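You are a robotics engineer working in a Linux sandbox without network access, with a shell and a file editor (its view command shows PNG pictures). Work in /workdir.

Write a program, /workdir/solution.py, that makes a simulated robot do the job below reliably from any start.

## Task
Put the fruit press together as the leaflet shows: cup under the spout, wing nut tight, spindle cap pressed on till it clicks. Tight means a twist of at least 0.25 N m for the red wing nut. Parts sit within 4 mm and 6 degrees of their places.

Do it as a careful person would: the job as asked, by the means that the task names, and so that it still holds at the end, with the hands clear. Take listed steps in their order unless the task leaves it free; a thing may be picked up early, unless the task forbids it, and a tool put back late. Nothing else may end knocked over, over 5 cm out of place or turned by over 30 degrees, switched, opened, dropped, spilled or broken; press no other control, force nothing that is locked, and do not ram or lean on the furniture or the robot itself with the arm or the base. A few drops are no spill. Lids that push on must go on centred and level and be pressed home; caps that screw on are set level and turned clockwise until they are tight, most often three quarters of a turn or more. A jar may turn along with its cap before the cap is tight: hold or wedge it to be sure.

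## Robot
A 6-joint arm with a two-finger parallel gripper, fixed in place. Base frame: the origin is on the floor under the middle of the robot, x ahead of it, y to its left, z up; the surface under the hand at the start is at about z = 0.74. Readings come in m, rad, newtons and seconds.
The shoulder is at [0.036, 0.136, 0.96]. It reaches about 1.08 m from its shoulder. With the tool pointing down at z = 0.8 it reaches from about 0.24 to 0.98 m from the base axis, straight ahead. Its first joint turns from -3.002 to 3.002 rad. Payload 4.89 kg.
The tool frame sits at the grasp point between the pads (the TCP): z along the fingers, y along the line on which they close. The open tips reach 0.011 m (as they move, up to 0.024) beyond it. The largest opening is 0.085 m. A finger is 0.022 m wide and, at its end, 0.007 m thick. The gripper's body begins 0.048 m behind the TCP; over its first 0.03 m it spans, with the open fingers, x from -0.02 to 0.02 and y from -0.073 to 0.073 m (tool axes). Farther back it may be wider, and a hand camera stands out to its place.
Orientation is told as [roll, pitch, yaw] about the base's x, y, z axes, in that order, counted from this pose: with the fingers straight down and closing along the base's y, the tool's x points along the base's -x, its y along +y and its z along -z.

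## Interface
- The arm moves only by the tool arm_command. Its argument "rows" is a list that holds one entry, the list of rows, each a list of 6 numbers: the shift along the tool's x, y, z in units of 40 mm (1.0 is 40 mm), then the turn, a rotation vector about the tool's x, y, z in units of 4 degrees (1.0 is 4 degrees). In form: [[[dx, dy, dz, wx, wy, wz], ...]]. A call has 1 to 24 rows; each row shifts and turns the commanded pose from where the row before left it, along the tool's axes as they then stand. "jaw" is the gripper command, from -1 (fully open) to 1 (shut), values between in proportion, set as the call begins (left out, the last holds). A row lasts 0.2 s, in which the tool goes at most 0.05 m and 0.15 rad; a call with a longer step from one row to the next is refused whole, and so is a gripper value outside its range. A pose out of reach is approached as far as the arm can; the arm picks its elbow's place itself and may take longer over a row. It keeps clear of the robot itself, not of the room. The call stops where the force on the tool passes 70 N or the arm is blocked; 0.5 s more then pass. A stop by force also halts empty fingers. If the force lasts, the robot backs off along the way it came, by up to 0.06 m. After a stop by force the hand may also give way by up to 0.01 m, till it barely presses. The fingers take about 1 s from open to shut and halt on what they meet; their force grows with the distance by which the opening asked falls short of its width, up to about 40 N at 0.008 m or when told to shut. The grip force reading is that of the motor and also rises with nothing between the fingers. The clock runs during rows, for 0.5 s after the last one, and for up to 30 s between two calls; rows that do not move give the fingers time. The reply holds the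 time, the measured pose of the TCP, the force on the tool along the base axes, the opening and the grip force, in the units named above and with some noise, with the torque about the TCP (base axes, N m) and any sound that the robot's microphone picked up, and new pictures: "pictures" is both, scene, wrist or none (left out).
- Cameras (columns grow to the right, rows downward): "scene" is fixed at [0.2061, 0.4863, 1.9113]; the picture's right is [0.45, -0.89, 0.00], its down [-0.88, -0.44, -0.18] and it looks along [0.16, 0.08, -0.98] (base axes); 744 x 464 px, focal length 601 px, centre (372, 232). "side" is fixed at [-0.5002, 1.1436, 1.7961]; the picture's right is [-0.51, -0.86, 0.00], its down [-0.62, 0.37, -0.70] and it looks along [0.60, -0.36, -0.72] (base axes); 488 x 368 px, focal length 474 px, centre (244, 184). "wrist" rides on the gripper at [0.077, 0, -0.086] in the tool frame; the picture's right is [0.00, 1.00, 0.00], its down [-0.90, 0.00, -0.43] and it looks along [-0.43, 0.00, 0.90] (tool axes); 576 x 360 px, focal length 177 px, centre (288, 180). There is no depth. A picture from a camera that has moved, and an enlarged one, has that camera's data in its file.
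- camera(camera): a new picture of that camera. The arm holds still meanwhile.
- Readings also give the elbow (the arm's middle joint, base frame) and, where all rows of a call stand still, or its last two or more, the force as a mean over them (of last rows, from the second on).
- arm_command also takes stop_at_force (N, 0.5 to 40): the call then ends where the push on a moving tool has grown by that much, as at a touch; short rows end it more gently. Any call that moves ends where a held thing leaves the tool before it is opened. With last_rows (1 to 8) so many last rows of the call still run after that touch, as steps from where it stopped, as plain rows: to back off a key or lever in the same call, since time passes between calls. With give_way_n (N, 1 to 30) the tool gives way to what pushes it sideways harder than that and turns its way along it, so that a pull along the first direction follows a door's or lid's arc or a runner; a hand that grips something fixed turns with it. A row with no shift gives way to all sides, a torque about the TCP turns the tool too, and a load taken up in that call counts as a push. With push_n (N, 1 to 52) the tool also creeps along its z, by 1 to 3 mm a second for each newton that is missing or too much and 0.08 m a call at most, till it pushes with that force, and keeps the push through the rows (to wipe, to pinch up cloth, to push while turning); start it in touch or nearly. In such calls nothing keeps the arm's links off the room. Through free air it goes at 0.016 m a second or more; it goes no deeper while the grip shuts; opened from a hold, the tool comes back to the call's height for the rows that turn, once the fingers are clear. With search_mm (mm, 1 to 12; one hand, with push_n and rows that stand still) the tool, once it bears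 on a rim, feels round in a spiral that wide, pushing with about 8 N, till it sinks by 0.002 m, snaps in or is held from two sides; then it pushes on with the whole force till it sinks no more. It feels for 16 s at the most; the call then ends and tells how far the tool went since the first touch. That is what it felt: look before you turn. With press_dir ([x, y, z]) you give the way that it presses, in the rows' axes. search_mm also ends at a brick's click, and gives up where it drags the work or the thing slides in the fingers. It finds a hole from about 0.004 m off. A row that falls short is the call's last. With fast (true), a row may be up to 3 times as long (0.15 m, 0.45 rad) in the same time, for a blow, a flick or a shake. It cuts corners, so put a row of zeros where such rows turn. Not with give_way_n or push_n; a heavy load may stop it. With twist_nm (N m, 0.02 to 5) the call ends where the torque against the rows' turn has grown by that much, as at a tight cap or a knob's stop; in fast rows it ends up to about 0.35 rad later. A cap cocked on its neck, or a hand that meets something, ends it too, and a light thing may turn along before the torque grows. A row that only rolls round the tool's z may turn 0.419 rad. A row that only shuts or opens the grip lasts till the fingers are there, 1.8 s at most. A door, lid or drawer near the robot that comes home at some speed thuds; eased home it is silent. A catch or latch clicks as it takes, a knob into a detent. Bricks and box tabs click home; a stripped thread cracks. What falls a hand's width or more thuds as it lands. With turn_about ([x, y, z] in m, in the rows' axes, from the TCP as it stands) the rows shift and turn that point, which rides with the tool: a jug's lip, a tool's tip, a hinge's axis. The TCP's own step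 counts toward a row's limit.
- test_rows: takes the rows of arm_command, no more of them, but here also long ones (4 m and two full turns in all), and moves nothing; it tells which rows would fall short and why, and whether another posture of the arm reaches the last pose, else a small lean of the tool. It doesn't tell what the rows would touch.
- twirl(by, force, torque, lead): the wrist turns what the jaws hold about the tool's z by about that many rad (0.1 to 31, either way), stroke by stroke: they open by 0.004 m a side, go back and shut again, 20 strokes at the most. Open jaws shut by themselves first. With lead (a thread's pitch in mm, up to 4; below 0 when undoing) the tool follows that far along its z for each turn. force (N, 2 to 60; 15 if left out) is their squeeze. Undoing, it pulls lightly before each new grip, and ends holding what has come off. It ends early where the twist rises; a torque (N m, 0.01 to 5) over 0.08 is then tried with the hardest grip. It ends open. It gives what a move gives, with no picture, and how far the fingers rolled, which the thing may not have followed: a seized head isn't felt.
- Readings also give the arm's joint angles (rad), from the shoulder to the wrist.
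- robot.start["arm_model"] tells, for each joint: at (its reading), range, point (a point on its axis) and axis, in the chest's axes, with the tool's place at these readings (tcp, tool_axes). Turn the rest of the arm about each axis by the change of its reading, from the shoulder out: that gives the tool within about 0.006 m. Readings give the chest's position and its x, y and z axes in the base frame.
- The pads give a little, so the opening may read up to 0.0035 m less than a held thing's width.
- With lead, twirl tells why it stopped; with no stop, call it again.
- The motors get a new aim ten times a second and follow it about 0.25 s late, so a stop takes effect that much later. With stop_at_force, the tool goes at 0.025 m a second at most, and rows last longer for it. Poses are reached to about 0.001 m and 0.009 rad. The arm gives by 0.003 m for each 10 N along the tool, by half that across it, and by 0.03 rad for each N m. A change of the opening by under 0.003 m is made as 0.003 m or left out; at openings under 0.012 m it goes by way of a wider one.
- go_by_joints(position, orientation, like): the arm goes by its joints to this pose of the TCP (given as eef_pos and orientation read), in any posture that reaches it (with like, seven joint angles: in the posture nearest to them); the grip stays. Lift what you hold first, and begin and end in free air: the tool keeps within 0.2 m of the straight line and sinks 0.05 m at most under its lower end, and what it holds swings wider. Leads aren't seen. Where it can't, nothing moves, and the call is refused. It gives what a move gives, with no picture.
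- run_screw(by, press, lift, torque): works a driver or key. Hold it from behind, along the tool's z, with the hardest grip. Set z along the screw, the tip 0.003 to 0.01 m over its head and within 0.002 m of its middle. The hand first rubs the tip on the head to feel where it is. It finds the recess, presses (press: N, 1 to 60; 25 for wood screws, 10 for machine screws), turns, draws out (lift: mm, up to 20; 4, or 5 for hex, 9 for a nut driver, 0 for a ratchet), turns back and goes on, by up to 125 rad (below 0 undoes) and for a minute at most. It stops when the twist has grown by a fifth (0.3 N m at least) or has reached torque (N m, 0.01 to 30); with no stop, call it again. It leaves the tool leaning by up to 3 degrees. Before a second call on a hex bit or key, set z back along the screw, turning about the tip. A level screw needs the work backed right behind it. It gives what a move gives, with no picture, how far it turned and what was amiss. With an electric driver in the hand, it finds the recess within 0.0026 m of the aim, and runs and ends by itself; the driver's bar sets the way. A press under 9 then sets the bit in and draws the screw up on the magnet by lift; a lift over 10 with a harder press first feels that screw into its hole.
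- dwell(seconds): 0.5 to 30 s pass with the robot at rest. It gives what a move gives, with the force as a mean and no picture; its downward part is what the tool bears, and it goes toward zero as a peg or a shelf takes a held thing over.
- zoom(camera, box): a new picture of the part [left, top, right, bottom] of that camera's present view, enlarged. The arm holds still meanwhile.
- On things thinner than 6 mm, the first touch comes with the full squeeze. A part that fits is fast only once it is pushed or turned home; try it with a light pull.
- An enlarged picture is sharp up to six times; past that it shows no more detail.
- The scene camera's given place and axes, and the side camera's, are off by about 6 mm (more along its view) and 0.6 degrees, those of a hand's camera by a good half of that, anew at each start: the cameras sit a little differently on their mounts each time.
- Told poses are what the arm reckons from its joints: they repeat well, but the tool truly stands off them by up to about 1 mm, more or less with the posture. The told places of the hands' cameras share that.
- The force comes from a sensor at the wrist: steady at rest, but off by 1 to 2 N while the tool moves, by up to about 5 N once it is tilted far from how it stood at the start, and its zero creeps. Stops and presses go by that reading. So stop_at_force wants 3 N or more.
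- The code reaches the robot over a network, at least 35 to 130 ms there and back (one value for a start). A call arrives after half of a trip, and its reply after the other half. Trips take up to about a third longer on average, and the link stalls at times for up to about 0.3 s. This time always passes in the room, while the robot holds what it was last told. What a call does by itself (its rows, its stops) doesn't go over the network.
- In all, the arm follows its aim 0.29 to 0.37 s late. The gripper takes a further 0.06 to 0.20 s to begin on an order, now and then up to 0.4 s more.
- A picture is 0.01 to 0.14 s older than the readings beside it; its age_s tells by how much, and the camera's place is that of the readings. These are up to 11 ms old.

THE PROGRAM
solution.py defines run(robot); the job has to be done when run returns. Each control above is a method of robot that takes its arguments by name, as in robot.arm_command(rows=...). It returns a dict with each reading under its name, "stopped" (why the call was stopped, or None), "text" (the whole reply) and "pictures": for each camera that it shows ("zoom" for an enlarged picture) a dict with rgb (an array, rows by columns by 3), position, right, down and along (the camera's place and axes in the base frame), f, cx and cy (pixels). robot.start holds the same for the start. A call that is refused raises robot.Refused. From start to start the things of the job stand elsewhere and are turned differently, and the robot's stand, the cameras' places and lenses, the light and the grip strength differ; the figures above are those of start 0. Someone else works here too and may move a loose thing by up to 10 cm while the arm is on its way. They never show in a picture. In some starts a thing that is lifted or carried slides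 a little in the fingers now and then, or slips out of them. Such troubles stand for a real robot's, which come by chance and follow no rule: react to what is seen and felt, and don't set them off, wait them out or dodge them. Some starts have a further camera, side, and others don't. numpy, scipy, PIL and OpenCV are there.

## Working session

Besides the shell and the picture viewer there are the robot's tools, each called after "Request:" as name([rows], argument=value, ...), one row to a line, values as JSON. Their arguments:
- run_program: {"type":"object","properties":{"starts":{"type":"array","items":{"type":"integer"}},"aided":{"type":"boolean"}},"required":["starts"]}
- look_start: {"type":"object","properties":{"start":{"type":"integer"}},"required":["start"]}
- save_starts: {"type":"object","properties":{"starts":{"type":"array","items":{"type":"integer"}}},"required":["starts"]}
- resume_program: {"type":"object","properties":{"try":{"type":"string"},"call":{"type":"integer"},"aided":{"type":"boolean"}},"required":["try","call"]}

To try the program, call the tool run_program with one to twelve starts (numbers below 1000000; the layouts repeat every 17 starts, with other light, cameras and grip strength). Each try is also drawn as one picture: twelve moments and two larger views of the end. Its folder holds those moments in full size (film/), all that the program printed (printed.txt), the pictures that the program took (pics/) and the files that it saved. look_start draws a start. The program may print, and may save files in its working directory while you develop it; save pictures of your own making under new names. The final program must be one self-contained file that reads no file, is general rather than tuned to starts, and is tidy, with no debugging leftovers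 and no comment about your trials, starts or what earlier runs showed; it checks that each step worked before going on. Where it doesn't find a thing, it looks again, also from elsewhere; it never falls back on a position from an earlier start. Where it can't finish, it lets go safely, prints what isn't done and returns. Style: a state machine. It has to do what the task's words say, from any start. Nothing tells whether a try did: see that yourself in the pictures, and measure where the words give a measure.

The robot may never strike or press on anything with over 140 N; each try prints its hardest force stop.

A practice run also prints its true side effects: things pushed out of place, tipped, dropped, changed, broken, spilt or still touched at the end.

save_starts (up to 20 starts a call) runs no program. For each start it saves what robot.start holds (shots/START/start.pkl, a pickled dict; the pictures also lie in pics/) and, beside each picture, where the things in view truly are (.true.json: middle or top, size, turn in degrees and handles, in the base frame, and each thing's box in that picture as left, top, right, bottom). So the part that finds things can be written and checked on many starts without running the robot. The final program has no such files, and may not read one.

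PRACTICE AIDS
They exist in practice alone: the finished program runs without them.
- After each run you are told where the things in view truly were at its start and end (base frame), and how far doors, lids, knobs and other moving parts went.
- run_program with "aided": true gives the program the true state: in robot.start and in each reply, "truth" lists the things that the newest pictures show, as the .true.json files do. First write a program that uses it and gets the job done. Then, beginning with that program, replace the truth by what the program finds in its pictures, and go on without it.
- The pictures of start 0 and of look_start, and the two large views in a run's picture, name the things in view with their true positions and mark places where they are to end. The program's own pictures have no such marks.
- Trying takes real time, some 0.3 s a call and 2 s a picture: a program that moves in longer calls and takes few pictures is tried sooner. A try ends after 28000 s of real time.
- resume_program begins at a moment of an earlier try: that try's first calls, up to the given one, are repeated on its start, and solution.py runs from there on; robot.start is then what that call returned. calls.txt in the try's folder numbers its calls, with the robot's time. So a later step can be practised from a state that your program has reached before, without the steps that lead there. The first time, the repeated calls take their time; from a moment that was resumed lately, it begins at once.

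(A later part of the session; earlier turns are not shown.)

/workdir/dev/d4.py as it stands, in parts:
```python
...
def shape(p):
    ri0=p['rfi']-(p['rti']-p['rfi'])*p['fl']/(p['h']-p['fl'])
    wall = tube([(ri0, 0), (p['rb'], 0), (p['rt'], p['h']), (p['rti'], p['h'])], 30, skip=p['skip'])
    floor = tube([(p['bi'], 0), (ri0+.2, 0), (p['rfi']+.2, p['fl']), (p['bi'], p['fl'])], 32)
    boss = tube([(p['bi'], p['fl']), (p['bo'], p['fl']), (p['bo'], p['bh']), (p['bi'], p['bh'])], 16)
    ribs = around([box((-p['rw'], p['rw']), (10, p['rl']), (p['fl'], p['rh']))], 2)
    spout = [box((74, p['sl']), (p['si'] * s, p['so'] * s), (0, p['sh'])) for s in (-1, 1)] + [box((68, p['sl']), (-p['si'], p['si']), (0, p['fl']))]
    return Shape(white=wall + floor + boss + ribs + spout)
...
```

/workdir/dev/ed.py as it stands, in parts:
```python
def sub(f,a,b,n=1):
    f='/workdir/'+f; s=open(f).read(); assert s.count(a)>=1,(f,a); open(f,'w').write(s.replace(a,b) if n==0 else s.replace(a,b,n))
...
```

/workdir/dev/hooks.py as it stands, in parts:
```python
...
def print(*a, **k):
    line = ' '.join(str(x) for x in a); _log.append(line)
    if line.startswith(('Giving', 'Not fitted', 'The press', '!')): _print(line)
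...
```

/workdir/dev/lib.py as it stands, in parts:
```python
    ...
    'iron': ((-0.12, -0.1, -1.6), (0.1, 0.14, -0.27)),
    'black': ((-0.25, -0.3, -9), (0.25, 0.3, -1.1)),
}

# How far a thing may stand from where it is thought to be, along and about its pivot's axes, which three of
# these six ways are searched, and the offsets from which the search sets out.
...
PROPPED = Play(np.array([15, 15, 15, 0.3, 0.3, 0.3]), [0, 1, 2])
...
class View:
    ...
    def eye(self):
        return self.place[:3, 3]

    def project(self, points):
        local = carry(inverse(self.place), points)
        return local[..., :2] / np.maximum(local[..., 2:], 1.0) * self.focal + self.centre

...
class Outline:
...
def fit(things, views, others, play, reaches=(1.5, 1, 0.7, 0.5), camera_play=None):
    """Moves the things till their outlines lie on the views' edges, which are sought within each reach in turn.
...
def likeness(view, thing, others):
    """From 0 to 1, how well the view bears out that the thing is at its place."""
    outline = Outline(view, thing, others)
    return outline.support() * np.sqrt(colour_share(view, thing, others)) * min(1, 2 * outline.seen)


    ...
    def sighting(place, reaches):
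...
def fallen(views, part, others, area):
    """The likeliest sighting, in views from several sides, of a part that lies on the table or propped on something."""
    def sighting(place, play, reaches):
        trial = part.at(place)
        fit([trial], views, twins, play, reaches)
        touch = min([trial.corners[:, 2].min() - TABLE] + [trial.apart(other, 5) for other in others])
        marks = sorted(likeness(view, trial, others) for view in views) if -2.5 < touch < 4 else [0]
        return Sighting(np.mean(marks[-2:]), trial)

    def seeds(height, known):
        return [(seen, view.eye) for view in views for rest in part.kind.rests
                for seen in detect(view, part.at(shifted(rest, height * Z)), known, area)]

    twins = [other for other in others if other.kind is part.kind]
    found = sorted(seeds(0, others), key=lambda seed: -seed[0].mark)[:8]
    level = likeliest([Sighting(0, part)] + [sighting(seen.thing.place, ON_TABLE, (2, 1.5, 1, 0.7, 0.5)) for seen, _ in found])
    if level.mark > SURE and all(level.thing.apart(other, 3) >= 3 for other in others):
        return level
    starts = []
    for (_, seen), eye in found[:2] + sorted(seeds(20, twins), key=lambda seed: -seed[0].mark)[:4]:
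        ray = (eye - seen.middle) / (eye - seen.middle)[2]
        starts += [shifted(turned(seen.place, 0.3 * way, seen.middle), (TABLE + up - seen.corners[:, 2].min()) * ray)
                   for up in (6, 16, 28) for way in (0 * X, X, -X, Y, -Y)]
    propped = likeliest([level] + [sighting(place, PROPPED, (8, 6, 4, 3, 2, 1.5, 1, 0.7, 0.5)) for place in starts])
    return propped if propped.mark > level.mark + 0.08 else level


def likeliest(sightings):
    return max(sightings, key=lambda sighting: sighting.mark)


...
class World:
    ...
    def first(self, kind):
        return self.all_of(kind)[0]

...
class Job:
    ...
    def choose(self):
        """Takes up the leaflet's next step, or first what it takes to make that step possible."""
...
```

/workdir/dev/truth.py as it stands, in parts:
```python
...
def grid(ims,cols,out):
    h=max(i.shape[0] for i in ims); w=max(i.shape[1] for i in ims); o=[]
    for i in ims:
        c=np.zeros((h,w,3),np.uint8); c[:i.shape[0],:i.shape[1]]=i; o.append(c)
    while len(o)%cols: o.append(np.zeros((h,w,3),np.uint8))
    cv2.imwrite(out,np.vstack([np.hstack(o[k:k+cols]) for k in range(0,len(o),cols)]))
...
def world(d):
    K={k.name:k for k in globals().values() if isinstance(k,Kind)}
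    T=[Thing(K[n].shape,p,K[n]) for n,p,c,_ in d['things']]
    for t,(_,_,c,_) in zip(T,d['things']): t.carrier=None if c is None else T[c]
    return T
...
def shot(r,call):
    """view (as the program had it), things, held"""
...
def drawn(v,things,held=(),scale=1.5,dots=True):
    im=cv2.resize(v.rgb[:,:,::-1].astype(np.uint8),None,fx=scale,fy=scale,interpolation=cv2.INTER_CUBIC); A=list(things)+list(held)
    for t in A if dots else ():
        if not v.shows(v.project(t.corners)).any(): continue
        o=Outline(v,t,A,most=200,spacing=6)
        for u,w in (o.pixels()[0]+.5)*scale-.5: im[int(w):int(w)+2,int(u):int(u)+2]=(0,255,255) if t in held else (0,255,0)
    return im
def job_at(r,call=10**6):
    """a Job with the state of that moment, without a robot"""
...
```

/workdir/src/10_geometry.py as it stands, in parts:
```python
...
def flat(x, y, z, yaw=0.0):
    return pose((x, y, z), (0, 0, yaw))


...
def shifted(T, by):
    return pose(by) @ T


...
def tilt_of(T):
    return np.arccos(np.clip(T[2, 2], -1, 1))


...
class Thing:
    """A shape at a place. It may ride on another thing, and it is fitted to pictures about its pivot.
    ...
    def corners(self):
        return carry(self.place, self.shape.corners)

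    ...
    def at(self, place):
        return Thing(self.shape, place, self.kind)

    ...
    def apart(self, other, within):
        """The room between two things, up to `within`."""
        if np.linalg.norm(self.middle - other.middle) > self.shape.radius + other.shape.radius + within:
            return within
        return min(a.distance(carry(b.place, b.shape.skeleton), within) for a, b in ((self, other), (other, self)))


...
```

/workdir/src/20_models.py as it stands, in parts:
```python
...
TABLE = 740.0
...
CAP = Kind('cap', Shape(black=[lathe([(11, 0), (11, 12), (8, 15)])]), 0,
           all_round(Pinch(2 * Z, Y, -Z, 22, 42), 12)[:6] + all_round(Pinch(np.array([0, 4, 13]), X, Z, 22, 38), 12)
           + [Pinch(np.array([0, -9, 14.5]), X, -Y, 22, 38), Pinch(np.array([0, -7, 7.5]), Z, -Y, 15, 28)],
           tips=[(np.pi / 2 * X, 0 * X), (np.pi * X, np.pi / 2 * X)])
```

```bash
cd /workdir && cat dev/hooks.py dev/drop.py dev/resume.py dev/sim.py dev/truth.py dev/ed.py; ls dev runs | head -150
```

```text
# ---- dev hooks
import pickle, time, os, sys, traceback, base64
np.set_printoptions(precision=2, suppress=True, linewidth=200)
DEV = dict(calls=0, n=0, job=None, views=[])
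KNOWN = ('time_s', 'eef_pos', 'orientation', 'force', 'mean force', 'wrist_torque', 'grip_width', 'finger_force', 'joint angles', 'elbow', "joints allow a turn about the tool's z of", 'chest position', 'chest axes', 'truth', '')
_log = []
_print = print
def print(*a, **k):
    line = ' '.join(str(x) for x in a); _log.append(line)
    if line.startswith(('Giving', 'Not fitted', 'The press', '!')): _print(line)
def fmt(T): return '[%.1f %.1f %.1f | %.1f %.1f %.1f]' % (*T[:3, 3], *np.degrees(turn_of(T)))
def _wrap_robot(robot):
    class R:
        start = robot.start; Refused = robot.Refused
        def __getattr__(s, n):
            f = getattr(robot, n)
            def g(**k):
                r = f(**k); DEV['calls'] += 1
                if 'truth' in r and r['truth']: DEV['truth'] = r['truth']
                if n in ('zoom', 'camera'): DEV['piccall'] = DEV['calls']
                else:
                    extra = {a: b for a, b in k.items() if a != 'rows'}
                    snd = [l for l in r['text'].split('\n') if l.split(':')[0] not in KNOWN]
                    snd = [l.replace('the force on the tool changed by as much as was asked', 'touch').replace("; the commanded pose now lies on the row's line, as far along as the tool got", '') for l in snd]
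                    if r['stopped'] or snd or (extra and 'fast' not in extra) or DEV.get('verbose'):
                        print('   #%d t%.1f' % (DEV['calls'], r['time_s']), *('%s=%.2f' % x for x in extra.items() if x[0] != 'fast'), 'z%.1f' % (r['eef_pos'][2] * 1e3 - 740), 'F', r['force'], 'M', r['wrist_torque'], 'w%.1f/%.0fN' % (r['grip_width'] * 1e3, r['finger_force']), *snd, 'STOP' if r['stopped'] else '')
                return r
            return g
    return R()
_look = Cameras.look
def look(self, name, points=None):
    v = _look(self, name, points); v.truth = DEV.get('truth'); v.call = DEV['calls']; v.n = DEV['n']; DEV['n'] += 1; v.tool, v.opening = self.arm.tool, self.arm.opening; DEV['views'].append(v); return v
Cameras.look = look
def _overlay(v, things, name):
    DEV['shots'][v.call] = dict(name=name, n=v.n, place=v.place, grey=v.grey, tool=v.tool, opening=v.opening, things=[(t.kind.name, t.place) for t in things], held=[(t.kind.name, t.place) for t in v.screens if t.kind], truth=v.truth)
_likeness = likeness
def likeness(view, thing, others):
    m = _likeness(view, thing, others); DEV.setdefault('marks', []).append((thing.kind.name if thing.kind else '?', m)); return m
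_centre = World.centre
def centre(self, view):
    st = self.first(STAND); p0 = st.place; ok = _centre(self, view); end = Thing(SPINDLE_END, st.place)
    print('   centre %.2f' % Outline(view, end, self.riders(st)).support(), fmt(inverse(p0) @ st.place)); return ok
World.centre = centre
def dump(job, state):
    T = job.world.things + ([job.part] if job.part is not None and job.part not in job.world.things else [])
    ix = lambda t: None if t is None else T.index(t)
    return dict(state=state, things=[(t.kind.name, t.place, ix(t.carrier), t in job.world.things) for t in T], fitted={k: ix(v) for k, v in job.fitted.items()},
                part=ix(job.part), step=job.step and job.step.name, hold=job.hold and (job.hold.tool, tuple(job.hold.pinch), job.hold.pitch), goal=job.goal,
                load=job.load and job.load.place, pinched=job.arm.pinched_to, stepdef=job.step and (job.step.name, job.step.kind.name, job.step.base and job.step.base.name, job.step.place, job.step.hover, job.step.short), corr=job.cameras.corrections, greys=job.cameras.greys, tool=job.arm.tool, bearing=job.bearing,
                whole={k: {a: (b if a != 'rgb' else b.shape) for a, b in p.items()} for k, p in job.cameras.whole.items()},
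                extra={k: v for k, v in vars(job).items() if k in ('calibrated', 'tries', 'turned', 'strokes')}, footprints=job.world.footprints)
def restore(job, d):
    K = {k.name: k for k in globals().values() if isinstance(k, Kind)}
    T = [Thing(K[n].shape, p, K[n]) for n, p, c, _ in d['things']]
    for t, (_, _, c, _) in zip(T, d['things']): t.carrier = None if c is None else T[c]
    job.world.things = [t for t, x in zip(T, d['things']) if x[3]]; job.fitted = {k: T[v] for k, v in d['fitted'].items()}
    job.part = None if d['part'] is None else T[d['part']]; job.step = next((s for s in STEPS if s.name == d['step']), d.get('stepdef') and Step(d['stepdef'][0], K[d['stepdef'][1]], K.get(d['stepdef'][2]), *d['stepdef'][3:])); job.arm.pinched_to = d.get('pinched')
    job.hold = d['hold'] and Hold(d['hold'][0], Pinch(*d['hold'][1]), d['hold'][2]); job.goal = d['goal']
    job.load = None if d['load'] is None else job.part.at(d['load'])
    job.cameras.corrections, job.cameras.greys, job.arm.tool, job.bearing = d['corr'], d['greys'], d['tool'], d['bearing']
    job.cameras.whole = {k: {**p, 'rgb': np.zeros(p['rgb'], np.uint8)} for k, p in d['whole'].items()}
    vars(job).update(d['extra']); job.world.footprints = d['footprints']
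def truth_things(things):
    out = []
    for t in things:
        c = np.array(t['centre']) * 1e3; y = np.radians(t['yaw']); n = t['name']; z = t['foot_top_z'][0] * 1e3
        if n == 'press stand': y -= np.pi / 2; out.append((STAND, flat(*(c - 42 * heading(y))[:2], z, y), t))
        elif 'cup' in n: out.append((CUP, flat(*c[:2], z, y), t))
        elif 'pan' in n: y -= np.pi / 2; out.append((PAN, flat(*(c - 18.5 * heading(y))[:2], z, y), t))
        elif 'cage' in n: out.append((CAGE, flat(*c[:2], z, y + np.pi / 10), t))
        elif n == 'stave': out.append((STAVE, flat(*c[:2], z, y), t))
        elif 'board' in n: y += np.pi / 2; out.append((BOARD, flat(*(c - 28 * heading(y))[:2], z, y), t))
        elif 'block' in n: out.append((BLOCK, flat(*c[:2], z, y + np.pi / 2), t))
    return out
def _versus(job):
    s = ''; T = truth_things(DEV['truth']); L = job.world.all_of(STAND)[:1] + (job.world.all_of(CAGE)[:1] if 'cage' in job.fitted else []) + (job.world.all_of(PAN)[:1] if 'pan' in job.fitted and job.step.kind is BOARD else [])
    if job.part is not None: L.append(job.part.at(job.arm.tool @ job.load.place) if job.load else job.part)
    for t in L:
        c = [(np.linalg.norm(P[:3, 3] - t.place[:3, 3]), P, d) for k, P, d in T if k is t.kind]
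        if c and min(c, key=lambda x: x[0])[0] < 30:
            _, P, d = min(c, key=lambda x: x[0])
            s += ' T%s(%.1f %.1f %.1f %.0f t%s)' % (t.kind.name, *(t.place - P)[:3, 3], np.degrees(wrap(yaw_of(t.place) - yaw_of(P), 2 * np.pi / (t.kind.turns or 1000))), d['tilt'])
    return s
def _name(job): return '' if not job.step else job.step.name or ('^' if job.step.base else '~') + job.step.kind.name
def _traced(job, name):
    f = getattr(Job, name)
    def g():
        DEV['states'][DEV['calls']] = DEV['states'].get(DEV['calls']) or dump(job, name)
        DEV['views'].clear(); DEV['marks'] = []; t0 = time.process_time(); c0 = DEV['calls']
        before = {t: t.place for t in job.world.things}; load = job.load and job.load.place
        try: return f(job)
        except (ValueError, IndexError): print('!' + traceback.format_exc()[-500:]); raise
        finally:
            best = {}
            for k, m in DEV['marks']: best.setdefault(k, []).append(round(m, 2))
            s = '%s %s #%d-%d cpu%.1f' % (_name(job), name.upper(), c0, DEV['calls'], time.process_time() - t0)
            s += ''.join(' %s:%s' % (k, ','.join('%.2f' % x for x in sorted(v)[::-1][:4])) for k, v in best.items())
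            for t in job.world.things:
                if t in before and (t.carrier is None or t is job.part or t.kind is CAGE) and name != 'calibrate':
                    if gap(before[t], t.place)[0] > .02 and not (t.carrier and np.allclose(inverse(before[t.carrier]) @ before[t], inverse(t.carrier.place) @ t.place, atol=1e-3)):
                        s += ' d%s%s' % (t.kind.name, fmt(inverse(before[t]) @ t.place))
            if name == 'choose' and job.hold: s += ' pitch %.0f tip %s roll %.1f/%.1f' % (np.degrees(job.hold.pitch), job.hold.pinch.tip, posture(job.part.place @ job.hold.tool).roll, posture(job.arm.tool).roll)
            if job.load and load is not None and not np.allclose(load, job.load.place): s += ' slide' + fmt(job.load.place @ inverse(load))
            if name == 'calibrate': s += ' cam' + fmt(job.cameras.corrections['wrist']) + ' stand' + fmt(job.world.all_of(STAND)[0].place)
            if name == 'survey': s += '\n' + '; '.join('%s %.0f %.0f %.0f' % (t.kind.name, *t.place[:2, 3], np.degrees(yaw_of(t.place))) for t in job.world.things if t.kind is not STAVE)
            if DEV.get('truth') and DEV['views']: s += _versus(job)
            if name != 'tick_off': print(s, flush=True)
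            for v in DEV['views']: _overlay(v, job.world.things, '%s %s' % (_name(job), name))
            if DEV.get('stop') and DEV['stop'](job, name): raise SystemExit
    return g
def run(robot):
    DEV['states'] = {}; DEV['shots'] = {}
    r = _wrap_robot(robot)
    if DEV.get('resume'):
        d = pickle.loads(base64.b64decode(DEV['resume'])); DEV['calls'] = d['calls']
        r.start = {**robot.start, 'pictures': {k: {**p, 'rgb': np.zeros(p['rgb'], np.uint8)} for k, p in d['whole'].items()}}
        if 'eef_pos' not in r.start: r.start = {**r.dwell(seconds=0.5), 'pictures': r.start['pictures']}
    job = Job(r)
    for name in STATES: setattr(job, name, _traced(job, name))
    try:
        if DEV.get('resume'):
            restore(job, d); survey = job.survey
            def once(): job.survey = survey; return getattr(job, DEV.get('state') or d['state'])
            job.survey = once
        job.run()
    except SystemExit: pass
    except Exception: print('!' + traceback.format_exc()[-700:])
    finally: open('log.txt', 'w').write('\n'.join(_log) + '\n'); import resource; _print('fitted', len(job.fitted), 'rss', resource.getrusage(resource.RUSAGE_SELF).ru_maxrss // 1024); pickle.dump(DEV['states'], open('states.pkl', 'wb')); pickle.dump(DEV['shots'], open('views.pkl', 'wb'))
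STATES = [n for n in 'abandon survey calibrate choose approach aim grasp carry align shove withdraw insert release check tick_off finish drag screw regrip tighten press retrieve inspect recover'.split() if hasattr(Job, n)]
def final_errors(truth):
    T = truth_things(truth); S = [P for k, P, d in T if k is STAND]
    if not S: return 'no stand'
    out = []; st = []
    for k, P, d in T:
        L = inverse(S[0]) @ P
        if k is STAVE:
            e = min(((np.linalg.norm((L - G)[:3, 3]), abs(np.degrees(wrap(yaw_of(L) - yaw_of(G), np.pi)))) for G in (flat(0, 0, 84, i * np.pi / 5) @ flat(62, 0, 0, np.pi / 2) for i in range(10))))
            st.append((*e, d['tilt']))
        elif k is not STAND:
            G = {CUP: flat(124, 0, 16), PAN: flat(0, 0, 80), CAGE: flat(0, 0, 84), BOARD: flat(0, 0, 84), BLOCK: flat(0, 20 * np.sign(L[1, 3]), 120)}[k]
            per = {CUP: 1e-3, PAN: 2 * np.pi, CAGE: np.pi / 5}.get(k, np.pi)
            out.append('%s %.1f/%.0f/%s' % (k.name, np.linalg.norm((L - G)[:3, 3]), np.degrees(wrap(yaw_of(L), per)), d['tilt']))
    return ' '.join(out) + ' staves(%d) %s' % (len(st), st and '%.1f/%.0f/%.0f' % tuple(np.max(st, 0)))
_finish = Job.finish
def finish(self):
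    r = _finish(self)
    if DEV.get('truth'):
        self.cameras.look('scene'); print('!' + final_errors(DEV['truth']))
    return r
Job.finish = finish
# DEV['drops'] = [(kind name, rise, turn in the part's frame)]: lets the part fall on the way
_carry = Job.carry
def _dropping(self):
    D = DEV.get('drops')
    if D and D[0][0] == self.part.kind.name and self.step.base and self.step.base is not RACK:
        _, up, turn = D.pop(0); arm = self.arm
        arm.rise(up); P = arm.tool @ self.load.place
        for s in (1, -1):
            T = turned(arm.tool, P[:3, :3] @ (s * np.array(turn, float)), self.load.at(P).middle)
            if reachable(T) and room(T, 85, self.world.things, self.load) > 5: break
        else: T = arm.tool
        arm.move(T); arm.pinched_to = None; arm.send([STILL] * 4, jaw=-1.0); print('!dropped', self.part.kind.name, s)
        raise Interrupted('drop')
    return _carry(self)
Job.carry = _dropping
# usage: resume.py run call [state] [extra python]  -> builds solution.py that resumes there
import sys,glob,pickle,base64,subprocess
r=sorted(glob.glob(f'/workdir/runs/{sys.argv[1]}*'),key=len)[0]; S=pickle.load(open(r+'/states.pkl','rb')); c=int(sys.argv[2])
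d=dict(S[c],calls=c)
s="DEV['resume'] = %r\n"%base64.b64encode(pickle.dumps(d))
if len(sys.argv)>3 and sys.argv[3]: s+="DEV['state'] = %r\n"%sys.argv[3]
if len(sys.argv)>4: s+=sys.argv[4]+'\n'
open('/workdir/dev/_resume.py','w').write(s)
subprocess.run(['/workdir/dev/build.sh','dev/hooks.py','dev/_resume.py']+sys.argv[5:]); print(r,c,d['state'],d['step'])
# offline plan simulator: python3 sim.py [seeds]
from truth import *
import time
RUNS={0:'016_start0',1:'016_start1',2:'000_layout2',3:'016_start3',4:'013_start4',5:'000_layout5',6:'018_start40',7:'018_start41',8:'016_start8',9:'018_start43',10:'018_start44',11:'018_start45',12:'018_start46',13:'018_start47',14:'016_start14',15:'016_start15',16:'016_start16'}
def first_job(n):
    S=pickle.load(open(rundir(RUNS[n])+'/states.pkl','rb'))
    cs=[c for c in sorted(S) if S[c]['state']=='choose'] or [c for c in sorted(S) if S[c]['state']=='calibrate']
    j=job_at(RUNS[n],cs[0]); j.fitted={}; j.part=j.step=None; return j
def displace(j,part,rng):
    table=cv2.convexHull(np.float32(j.world.footprints)); R=j.world.riders(part)
    for _ in range(200):
        T=turned(shifted(part.place,rng.uniform(50,100)*heading(rng.uniform(0,6.3))),rng.uniform(-.5,.5)*Z,part.middle); t=part.at(T)
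        if all(t.apart(o,16)>12 for o in j.world.without(part,*R)) and cv2.pointPolygonTest(table,t.middle[:2],True)>-10: j.world.put(part,T); return True
FALL=os.environ.get('FALL')
def fall(j,part,rng):
    table=cv2.convexHull(np.float32(j.world.footprints))
    rest=part.kind.rests[rng.integers(1,len(part.kind.rests))]; j.victim=part
    for k in range(2000):
        T=flat(*(part.middle+rng.uniform(0,85+k/20)*heading(rng.uniform(0,6.3)))[:2],0,rng.uniform(0,6.3))@rest; t=part.at(T)
        if all(t.apart(o,4)>0 for o in j.world.without(part)) and cv2.pointPolygonTest(table,t.middle[:2],True)>-10: part.place,part.carrier=T,None; return
def simulate(n,seed=None):
    j=first_job(n); w=j.world; out=[]; rng=np.random.default_rng(seed); worst=0
    victim=None if seed is None else rng.choice([t for t in w.things if t.carrier is None and t.kind is not LEAFLET])
    if FALL: victim=None; falls=rng.integers(dict(cup=1,stave=10,board=2,block=2)[FALL])*(2 if FALL=='board' else 1)
    if os.environ.get('STAND'): victim=w.first(STAND)
    for it in range(60):
        t0=time.process_time()
        try: s=j.choose()
        except GiveUp as e: out.append('GIVEUP '+str(e)); break
        worst=max(worst,time.process_time()-t0)
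        if s==j.finish: out.append('ok'); break
        if s in (j.survey,j.inspect): out.append('NOPLAN '+j.part.kind.name); break
        j.tries['went for the part']+=1
        if victim is not None and (j.part.bottom is victim or victim.kind is STAND):
            displace(j,victim,rng); out.append('*%s@%.0f*'%(victim.kind.name,reach_of(victim.middle))); victim=None; continue
        if FALL and j.part.kind.name==FALL and falls>=0 and j.step.base is not RACK and j.step.base:
            falls-=1
            if falls<0: fall(j,j.part,rng); out.append('*fell@%.0f*'%reach_of(j.part.middle)); continue
        st,p=j.step,j.part; lean=np.degrees(j.hold.pitch)
        fr=room(p.place@j.hold.tool,j.hold.pinch.opening,w.without(p)); gr=room(j.seat()@j.goal@j.hold.tool,j.hold.pinch.width+LET_GO,w.without(p))
        if (falls<0 and p is j.victim if FALL else seed is None or not st.name and not st.base or abs(lean)>1):
            if st.kind is not STAVE or abs(lean)>1 or j.hold.pinch.width>10: out.append('%s%s%s(%.0f/%.0f%s)'%('' if st.name else '~' if not st.base else '^',st.kind.name[:5],' L%.0f'%lean if abs(lean)>1 else '',fr,gr,' w70' if j.hold.pinch.width==70 else ''))
        w.put(p,j.home())
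        if 0.1<tilt_of(p.place)<0.9: p.place=flat(*p.middle[:2],0,yaw_of(p.place))@p.kind.rests[0]
        pass; p.carrier=st.base and w.first(st.base)
        if st.name: j.tick_off()
        if FALL and falls<0 and st.name and p is j.victim: out.append('ok'); break
    print(n,seed,' '.join(out),'cpu%.0f'%worst,flush=True)
if __name__=='__main__':
    for n in (eval(sys.argv[1]) if len(sys.argv)>1 else range(17)):
        for seed in (eval(sys.argv[2]) if len(sys.argv)>2 else [None]): simulate(n,seed if seed is None else 100*n+seed)
import json,pickle,numpy as np,sys
sys.path.insert(0,'/workdir/dev')
from lib import *
np.set_printoptions(precision=2,suppress=True,linewidth=170)
def truth_things(things):
    out=[]
    for t in things:
        c=np.array(t['centre'])*1e3; y=np.radians(t['yaw']); n=t['name']; z=t['foot_top_z'][0]*1e3
        if n=='press stand': y-=np.pi/2; out.append((STAND,flat(*(c-42*heading(y))[:2],z,y)))
        elif 'cup' in n: out.append((CUP,flat(*c[:2],z,y)))
        elif 'pan' in n: y-=np.pi/2; out.append((PAN,flat(*(c-18.5*heading(y))[:2],z,y)))
        elif 'cage' in n: out.append((CAGE,flat(*c[:2],z,y+np.pi/10)))
        elif n=='stave': out.append((STAVE,flat(*c[:2],z,y)))
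        elif 'board' in n: y+=np.pi/2; out.append((BOARD,flat(*(c-28*heading(y))[:2],z,y)))
        elif 'block' in n: out.append((BLOCK,flat(*c[:2],z,y+np.pi/2)))
    st=[T for k,T in out if k is STAVE]
    if len(st)==10: out.append((RACK,flat(*np.mean([T[:2,3] for T in st],0),740,yaw_of(st[0]))))
    return out
def layout(n):
    return truth_things(json.load(open(f'/workdir/shots/{n%17}/pics/000_scene.true.json'))['things'])
def grid(ims,cols,out):
    h=max(i.shape[0] for i in ims); w=max(i.shape[1] for i in ims); o=[]
    for i in ims:
        c=np.zeros((h,w,3),np.uint8); c[:i.shape[0],:i.shape[1]]=i; o.append(c)
    while len(o)%cols: o.append(np.zeros((h,w,3),np.uint8))
    cv2.imwrite(out,np.vstack([np.hstack(o[k:k+cols]) for k in range(0,len(o),cols)]))
def overlay(view,things,scale=1,step=None,colour=(0,255,0)):
    im=cv2.resize(view.rgb[:,:,::-1].astype(np.uint8),None,fx=scale,fy=scale,interpolation=cv2.INTER_CUBIC)
    for t in things:
        o=Outline(view,t,things)
        for u,v in (o.pixels()[0]+.5)*scale: im[int(v),int(u)]=colour
    return im
import glob,os
def rundir(r):
    return sorted(glob.glob(f'/workdir/runs/{r}*'),key=len)[0] if not os.path.isdir(str(r)) else r
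def pic(r,call,name='*'):
    f=glob.glob(f'{rundir(r)}/pics/{call:03d}_{name}.png')[0]
    d=json.load(open(f[:-4]+'.json')); d['rgb']=cv2.imread(f)[:,:,::-1].copy(); return d
def state(r,call):
    S=pickle.load(open(rundir(r)+'/states.pkl','rb')); k=max(c for c in S if c<=call); return S[k]
def world(d):
    K={k.name:k for k in globals().values() if isinstance(k,Kind)}
    T=[Thing(K[n].shape,p,K[n]) for n,p,c,_ in d['things']]
    for t,(_,_,c,_) in zip(T,d['things']): t.carrier=None if c is None else T[c]
    return T
KINDS={k.name:k for k in list(globals().values()) if isinstance(k,Kind)}
def shot(r,call):
    """view (as the program had it), things, held"""
    d=pickle.load(open(rundir(r)+'/views.pkl','rb'))[call]
    fs=[f for f in sorted(glob.glob(rundir(r)+'/pics/*.png'),key=lambda f:int(os.path.basename(f).split('_')[0])) if not os.path.basename(f).startswith('000')]
    n=max(x['n'] for x in pickle.load(open(rundir(r)+'/views.pkl','rb')).values())+1
    f=fs[len(fs)-n+d['n']]
    p=json.load(open(f[:-4]+'.json')); p['rgb']=cv2.imread(f)[:,:,::-1].copy()
    v=View(p,inverse(camera_pose(p))@d['place'],d['grey'],[hand_at(d['tool'],d['opening'])]); v.d=d; v.pic=p
    mk=lambda L:[Thing(KINDS[n].shape,T,KINDS[n]) for n,T in L]
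    return v,mk(d['things']),mk(d['held'])
def drawn(v,things,held=(),scale=1.5,dots=True):
    im=cv2.resize(v.rgb[:,:,::-1].astype(np.uint8),None,fx=scale,fy=scale,interpolation=cv2.INTER_CUBIC); A=list(things)+list(held)
    for t in A if dots else ():
        if not v.shows(v.project(t.corners)).any(): continue
        o=Outline(v,t,A,most=200,spacing=6)
        for u,w in (o.pixels()[0]+.5)*scale-.5: im[int(w):int(w)+2,int(u):int(u)+2]=(0,255,255) if t in held else (0,255,0)
    return im
def job_at(r,call=10**6):
    """a Job with the state of that moment, without a robot"""
    import types
    d=state(r,call); j=Job.__new__(Job); j.world=World(); T=world(d)
    j.world.things=[t for t,x in zip(T,d['things']) if x[3]]; j.fitted={k:T[v] for k,v in d['fitted'].items()}
    j.part=None if d['part'] is None else T[d['part']]; j.step=next((s for s in STEPS if s.name==d['step']),None)
    j.hold=d['hold'] and Hold(d['hold'][0],Pinch(*d['hold'][1]),d['hold'][2]); j.goal=d['goal']; j.load=None if d['load'] is None else j.part.at(d['load'])
    j.bearing=d['bearing']; j.world.footprints=d['footprints']; j.tries=Counter(); j.d=d
    return j
def sub(f,a,b,n=1):
    f='/workdir/'+f; s=open(f).read(); assert s.count(a)>=1,(f,a); open(f,'w').write(s.replace(a,b) if n==0 else s.replace(a,b,n))
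def method(f,name,new,indent='    '):
    """replace a def (to the next def/class/comment at the same or lower indent)"""
    import re
    f='/workdir/'+f; s=open(f).read(); a=s.index('\n'+indent+'def '+name+'(')+1
    m=re.search(r'\n\n+(?=%s(def |@|# )|class |def |# |[A-Z_]+ = )'%indent if indent else r'\n\n+(?=\S)',s[a:]); b=a+m.start() if m else len(s.rstrip('\n'))
    open(f,'w').write(s[:a]+new.strip('\n')+s[b:] if new.strip() else s[:a].rstrip('\n')+s[b:])
G,M,R,V,P,A,W,J=['src/%s.py'%n for n in '10_geometry 20_models 30_robot_model 40_vision 50_planning 60_arm 65_world 70_job'.split()]
dev:
_e.py
_resume.py
_t.py
b1.py
b2.py
build.sh
c1.py
c2.py
c3.py
c4.py
col.py
d1.py
d2.py
d3.py
d4.py
dA.pkl
dB.pkl
dB2.pkl
drop.py
e1.py
e2.py
e3.py
ed.py
explib.py
f1.py
f2.py
fitlib.py
g1.py
h1.py
h2.py
h3.py
h4.py
h5.py
h6.py
h7.py
hooks.py
k1.py
k2.py
k3.py
lf.py
lf2.py
lg.sh
lib.py
mk25.py
mm.py
models.py
ms.py
ov.py
p1.py
p2.py
p3.py
pn.py
resume.py
sc.py
sim.py
sm.py
st.py
survey0.py
t2.py
tri.py
truth.py
x_blk.py
x_brk.py
x_gw.py
x_mid.py
x_nut.py
x_short.py
x_stand.py

runs:
000_layout2
000_layout5
002_start7
003_start7
004_start4
005_start3
007_start0
007_start1
007_start2
007_start3
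007_start4
007_start5
007_start6
007_start7
007_start8
008_start13
009_start13
010_start13
011_start1
011_start10
011_start11
011_start4
012_start12
012_start14
012_start4
013_start12
013_start14
013_start4
014_start4
015_start4
016_start0
016_start1
016_start14
016_start15
016_start16
016_start2
016_start3
016_start5
016_start6
016_start7
016_start8
016_start9
017_start0
017_start1
017_start6
017_start9
018_start40
018_start41
018_start42
018_start43
018_start44
018_start45
018_start46
018_start47
019_start102
019_start103
019_start104
019_start105
019_start106
019_start107
019_start108
019_start109
020_start103
021_start102
022_start108
023_start110
023_start116
024_start110
024_start111
024_start112
024_start113
024_start114
024_start115
024_start116
024_start117
025_start112
026_start118
026_start119
026_start120
```

```bash
cd /workdir/dev && cat _t.py; grep -n "INSPECT\|RETRIEVE\|RECOVER" ../runs/034_start137/log.txt | cut -c1-250; cat build.sh
```

```text
from truth import *
import time
for k in (CAP,NUT,PLATE):
    for r in k.rests:
        t=Thing(k.shape,r,k); print(k.name,t.lie,np.degrees(tilt_of(k.rightings[t.lie])),len(t.pinches),np.sort(t.corners[:,2]-TABLE)[:8])
V=[shot('034_start137',c) for c in (29,31,34)]
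v,T,H=V[0]; T=[t for t in T if t.kind is not CAP]; part=Thing(CAP.shape,np.eye(4),CAP)
t0=time.time(); m,s=fallen([x[0] for x in V],part,T,(np.array([200,840,740.]),200)); print(m,s.middle,np.degrees(tilt_of(s.place)),time.time()-t0)
V=[shot('034_start137',c) for c in (61,64)]
v,T,H=V[1]; T=[t for t in T if t.kind is not CAP]
t0=time.time(); m,s=fallen([x[0] for x in V],part,T,(s.middle,50)); print(m,s.middle,np.degrees(tilt_of(s.place)),time.time()-t0)
grid([drawn(x[0],T+[s]) for x in V],2,'/workdir/pics/m1.png')
j=job_at('034_start137',34); c=j.world.first(CAP); c.place=s.place; t0=time.time(); print(j.choose().__name__,j.part.kind.name,j.step.place,j.hold.pinch,j.hold.pitch,time.time()-t0)
15:~cap RECOVER #26-27 cpu0.0
16:~cap RETRIEVE #27-27 cpu0.0
17:~cap INSPECT #27-34 cpu8.6 cap:0.47,0.46,0.46,0.46 pan:0.63,0.63,0.62,0.53 dpan[0.2 -0.3 0.0 | -0.0 -0.0 -0.1] dcap[-77.0 121.2 0.0 | -0.0 -0.0 0.4] Tstand(-1.0 -0.3 -0.0 0 t0)
#!/bin/bash
# usage: dev/build.sh [extra dev files...]  -> solution.py (and dev/lib.py without the extras)
cd /workdir
python3 - "$@" <<'P'
import sys,glob
parts=[open(f).read().strip('\n') for f in sorted(glob.glob('src/*.py'))]
lib='\n\n\n'.join(parts)+'\n'
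open('dev/lib.py','w').write(lib)
open('solution.py','w').write(lib+''.join('\n\n'+open(f).read() for f in sys.argv[1:]))
P
python3 -m py_compile solution.py
```

```bash
cd /workdir/dev && time python3 sim.py 'range(17)' 2>&1 | cut -c1-260
```

```text
0 None cup(17/17) pan L-15(2/11) cage(25/1) ^board(22/18 w70) board(25/1) ^board(19/17) board(25/1) block(18/2) block(18/2) plate(11/9) wing (7/7) cap(4/2) ok cpu1
1 None ~cap L15(4/2) cup(25/17) pan(2/10) cage(25/1) ^board(19/17) board(25/1) ^board(19/17) board(25/1) block(18/2) block(17/2) plate(11/9) wing (7/7) cap(4/2) ok cpu2
2 None ~wing (7/4) cup(25/17) pan(2/14) cage(25/1) ^board(19/17) board(25/1) ^board(19/17) board(25/1) block(18/2) block(18/2) plate(11/9) wing (7/7) cap(4/2) ok cpu2
3 None ~stand(25/25) cup(25/17) pan(2/10) cage(25/1) stave L-15(25/4) ^board(19/17) board(25/1) ^board(22/18 w70) board(25/1) block(18/2) block(18/2) plate(11/9) wing (7/7) cap L-15(4/2) ok cpu0
4 None cup(25/17) pan(2/14) cage(25/1) ^board(19/17) board(25/1) ^board(19/17) board(25/1) block(18/2) block(18/2) plate(11/9) wing (7/7) cap L15(4/2) ok cpu1
5 None cup(25/17) pan L-15(2/11) cage(25/1) stave L-15(20/4) stave L-15(20/4) stave L-15(20/4) stave L-30(25/4) ^board(19/17) board(25/1) ^board(22/18 w70) board(25/1) block(18/2) ~block L30(11/9) block(18/2) plate(11/9) wing (7/7) cap L30(4/2) ok cpu0
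6 None cup(25/17) pan(2/14) cage(25/1) ^board(19/17) board(25/1) ^board(22/18 w70) board(25/1) block(18/2) block(18/2) plate(11/9) wing (7/7) cap(4/2) ok cpu0
7 None cup(25/17) pan(2/11) cage(25/1) ^board(19/17) board(25/1) ^board L15(22/18 w70) board(25/1) block(18/2) block(18/2) plate(11/9) wing (7/7) cap(4/2) ok cpu0
8 None ~wing (7/4) ~stand(25/25) cup(25/17) pan(2/10) cage(25/1) ^board(19/17) board(25/1) ^board(22/18 w70) board(25/1) block(18/2) block(18/2) plate(11/9) wing (7/7) cap(4/2) ok cpu0
9 None cup(19/17) pan(2/10) cage(25/1) ^board(22/18 w70) board(25/1) ^board(19/17) board(25/1) block(18/2) block(18/2) plate(11/9) wing (7/7) cap(4/2) ok cpu1
10 None ~cap L-45(3/2) cup(25/17) pan(2/11) cage(25/1) ^board(22/18 w70) board(25/1) ^board(22/18 w70) board(25/1) block(18/2) block(18/2) plate(11/9) wing (7/7) cap(4/2) ok cpu2
11 None cup(25/17) pan(2/14) cage(25/1) ^board(22/18 w70) board(25/1) ^board(19/17) board(25/1) block(18/2) block(18/2) plate(11/9) wing (7/7) cap L15(4/2) ok cpu1
12 None cup(25/17) pan(2/10) cage(25/1) ^board(22/18 w70) board(25/1) ^board L15(22/18 w70) board(25/1) block(18/2) block(18/2) plate(11/9) wing (7/7) cap(4/2) ok cpu0
13 None cup(23/17) pan(2/14) cage(25/1) ^board(22/18 w70) board(25/1) ^board L-30(22/17 w70) board(25/1) block(18/2) block(18/2) plate(11/9) wing (7/7) cap(4/2) ok cpu0
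14 None ~wing (7/4) ~stand(25/25) cup(23/17) pan(2/11) cage(25/1) ^board(17/17) board(25/1) ^board L-45(15/17) board(25/1) block(4/2) block(18/2) plate(11/9) wing (7/7) cap(4/2) ok cpu0
15 None cup(25/17) pan(2/10) cage(25/1) ^board(19/17) board(25/1) ^board(22/18 w70) board(25/1) block(18/2) block(18/2) plate(11/9) wing (7/7) cap(4/2) ok cpu0
16 None cup(25/17) pan(2/10) cage(25/1) stave L-15(25/4) ^board(22/18 w70) board(25/1) ^board(19/17) board(25/1) block(18/2) block(18/2) plate(11/9) wing (7/7) cap(4/2) ok cpu0
real	1m11.841s
user	1m2.662s
sys	0m0.139s
```

```bash
cd /workdir/dev && cat > _e.py <<'E'
from ed import *
sub(V,"""# How far a thing may stand from where""","""LOOKALIKES = [{'black', 'iron'}, {'oak', 'walnut', 'pine'}, {'red'}, {'blue'}, {'white'}]

# How far a thing may stand from where""")
sub(V,"""    'black': ((-0.25, -0.3, -9), (0.25, 0.3, -1.1)),
}

LOOK""","""    'black': ((-0.25, -0.3, -9), (0.25, 0.3, -1.1)),
}
LOOK""")
sub(V,"""    twins = [other for other in others if other.kind is part.kind]
""","""    hues = next(hues for hues in LOOKALIKES if part.shape.colours[0] in hues)
    twins = [other for other in others if other.shape.colours[0] in hues]
""")
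E
python3 _e.py && ./build.sh dev/hooks.py && cat > _t.py <<'E'
from truth import *
import time
V=[shot('034_start137',c) for c in (29,31,34)]
v,T,H=V[0]; T=[t for t in T if t.kind is not CAP]; part=Thing(CAP.shape,np.eye(4),CAP)
t0=time.time(); m,s=fallen([x[0] for x in V],part,T,(np.array([200,840,740.]),200)); print(m,s.middle,np.degrees(tilt_of(s.place)),time.time()-t0)
ims=[drawn(x[0],T+[s],scale=1) for x in V]
V=[shot('034_start137',c) for c in (31,61,64)]
v,T,H=V[0]; T=[t for t in T if t.kind is not CAP]
t0=time.time(); m,s=fallen([x[0] for x in V],part,T,(np.array([215,915,740.]),100)); print(m,s.middle,np.degrees(tilt_of(s.place)),time.time()-t0)
grid(ims+[drawn(x[0],T+[s],scale=1) for x in V],3,'/workdir/pics/m1.png')
E
python3 _t.py
```

```text
0.24656991171217268 [185.51 949.06 763.47] 161.4332269912026 12.713095426559448
0.5376917007050015 [245.57 945.48 755.65] 154.3309276416893 9.191994190216064
```

View /workdir/pics/m1.png

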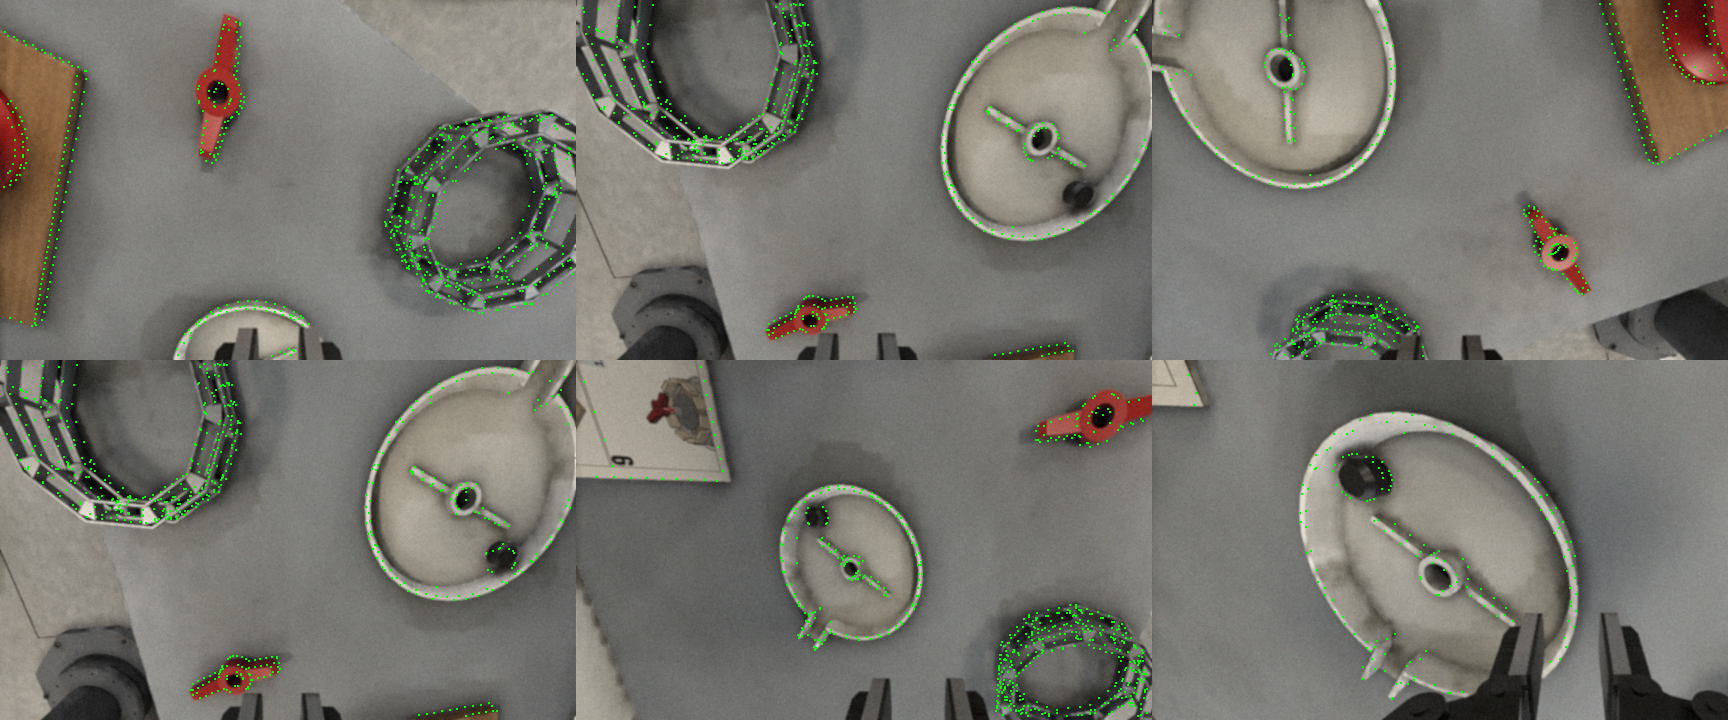

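```bash
cd /workdir/dev && cat > _e.py <<'E'
from ed import *
sub(V,"""    propped = likeliest([level] + [sighting(place, PROPPED, (8, 6, 4, 3, 2, 1.5, 1, 0.7, 0.5)) for place in starts])
""","""    reaches = 8, 6, 4, 3, 2, 1.5, 1, 0.7, 0.5
    propped = likeliest([level] + [sighting(place, PROPPED, reaches) for place in starts])
    lies = [part.at(flat(0, 0, 0, yaw) @ rest) for rest in part.kind.rests for yaw in np.arange(12) * np.pi / 6]
    propped = likeliest([propped] + [sighting(shifted(lie.place, propped.thing.middle - lie.middle), PROPPED, reaches[3:])
                                     for lie in lies])
""")
E
python3 _e.py && ./build.sh dev/hooks.py && cat >> _t.py <<'E'
grid([cv2.resize(drawn(x[0],[s],scale=3)[int(3*x[0].project(s.middle)[1])-120:int(3*x[0].project(s.middle)[1])+120,int(3*x[0].project(s.middle)[0])-120:int(3*x[0].project(s.middle)[0])+120],None,fx=1.5,fy=1.5) for x in V],3,'/workdir/pics/m1.png')
j=job_at('034_start137',34); c=j.world.first(CAP); c.place=s.place; t0=time.time(); print(j.choose().__name__,j.part.kind.name,j.step.place,j.hold.pinch,j.hold.pitch,time.time()-t0)
E
python3 _t.py
```

```text
0.24656991171217268 [185.51 949.06 763.47] 161.4332269912026 13.476386785507202
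0.5376917007050015 [245.57 945.48 755.65] 154.3309276416893 10.65901780128479
approach cup [[  1.   0.   0. 124.]
 [  0.   1.   0.   0.]
 [  0.   0.   1.  16.]
 [  0.   0.   0.   1.]] Pinch(tip=array([ 0.,  0., 30.]), across=array([-0.5 ,  0.87,  0.  ]), down=array([ 0.,  0., -1.]), width=55, opening=76) -0.0 2.5511820316314697
```

View /workdir/pics/m1.png

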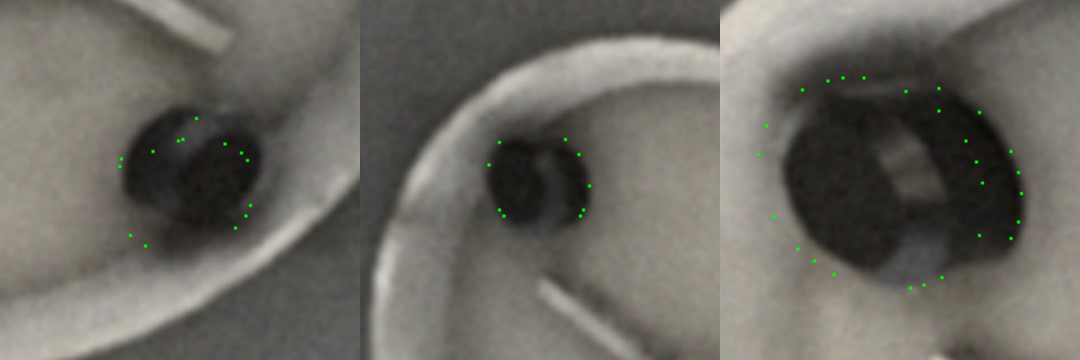

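```bash
cd /workdir/dev && cat > _t2.py <<'E'
from truth import *
V=[shot('034_start137',c) for c in (31,61,64)]
v,T,H=V[0]; T=[t for t in T if t.kind is not CAP]; part=Thing(CAP.shape,np.eye(4),CAP); views=[x[0] for x in V]
ims=[]
for rest in CAP.rests:
  best=[]
  for yaw in np.arange(12)*np.pi/6:
    lie=part.at(flat(0,0,0,yaw)@rest); t=part.at(shifted(lie.place,np.array([245.57,945.48,755.65])-lie.middle))
    fit([t],views,[],PROPPED,(6,4,3,2,1.5,1,.7,.5))
    best.append((np.mean([likeness(v,t,T) for v in views]),t))
  m,t=max(best,key=lambda x:x[0])
  print(m,t.middle,np.degrees(tilt_of(t.place)),[round(likeness(v,t,T),2) for v in views],min([t.corners[:,2].min()-TABLE]+[t.apart(o,5) for o in T]),t.corners[:,2].min())
  ims+=[cv2.resize(drawn(v,[t],scale=3)[int(3*v.project(t.middle)[1])-100:int(3*v.project(t.middle)[1])+100,int(3*v.project(t.middle)[0])-100:int(3*v.project(t.middle)[0])+100],None,fx=1.5,fy=1.5) for v in views]
grid(ims,3,'/workdir/pics/m1.png')
E
python3 _t2.py
```

```text
0.4438495144805632 [248.29 950.12 751.29] 0.9555139489386607 [np.float64(0.35), np.float64(0.52), np.float64(0.46)] -0.6980772176363672 743.6092254700275
0.38959789629201885 [248.29 949.65 750.73] 91.67117286192938 [np.float64(0.43), np.float64(0.42), np.float64(0.31)] -3.506027318948213 739.5440644669555
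0.4628208822203897 [248.79 950.81 747.85] 176.9702510268028 [np.float64(0.44), np.float64(0.48), np.float64(0.47)] -3.8186504998570854 739.9368251989548
```

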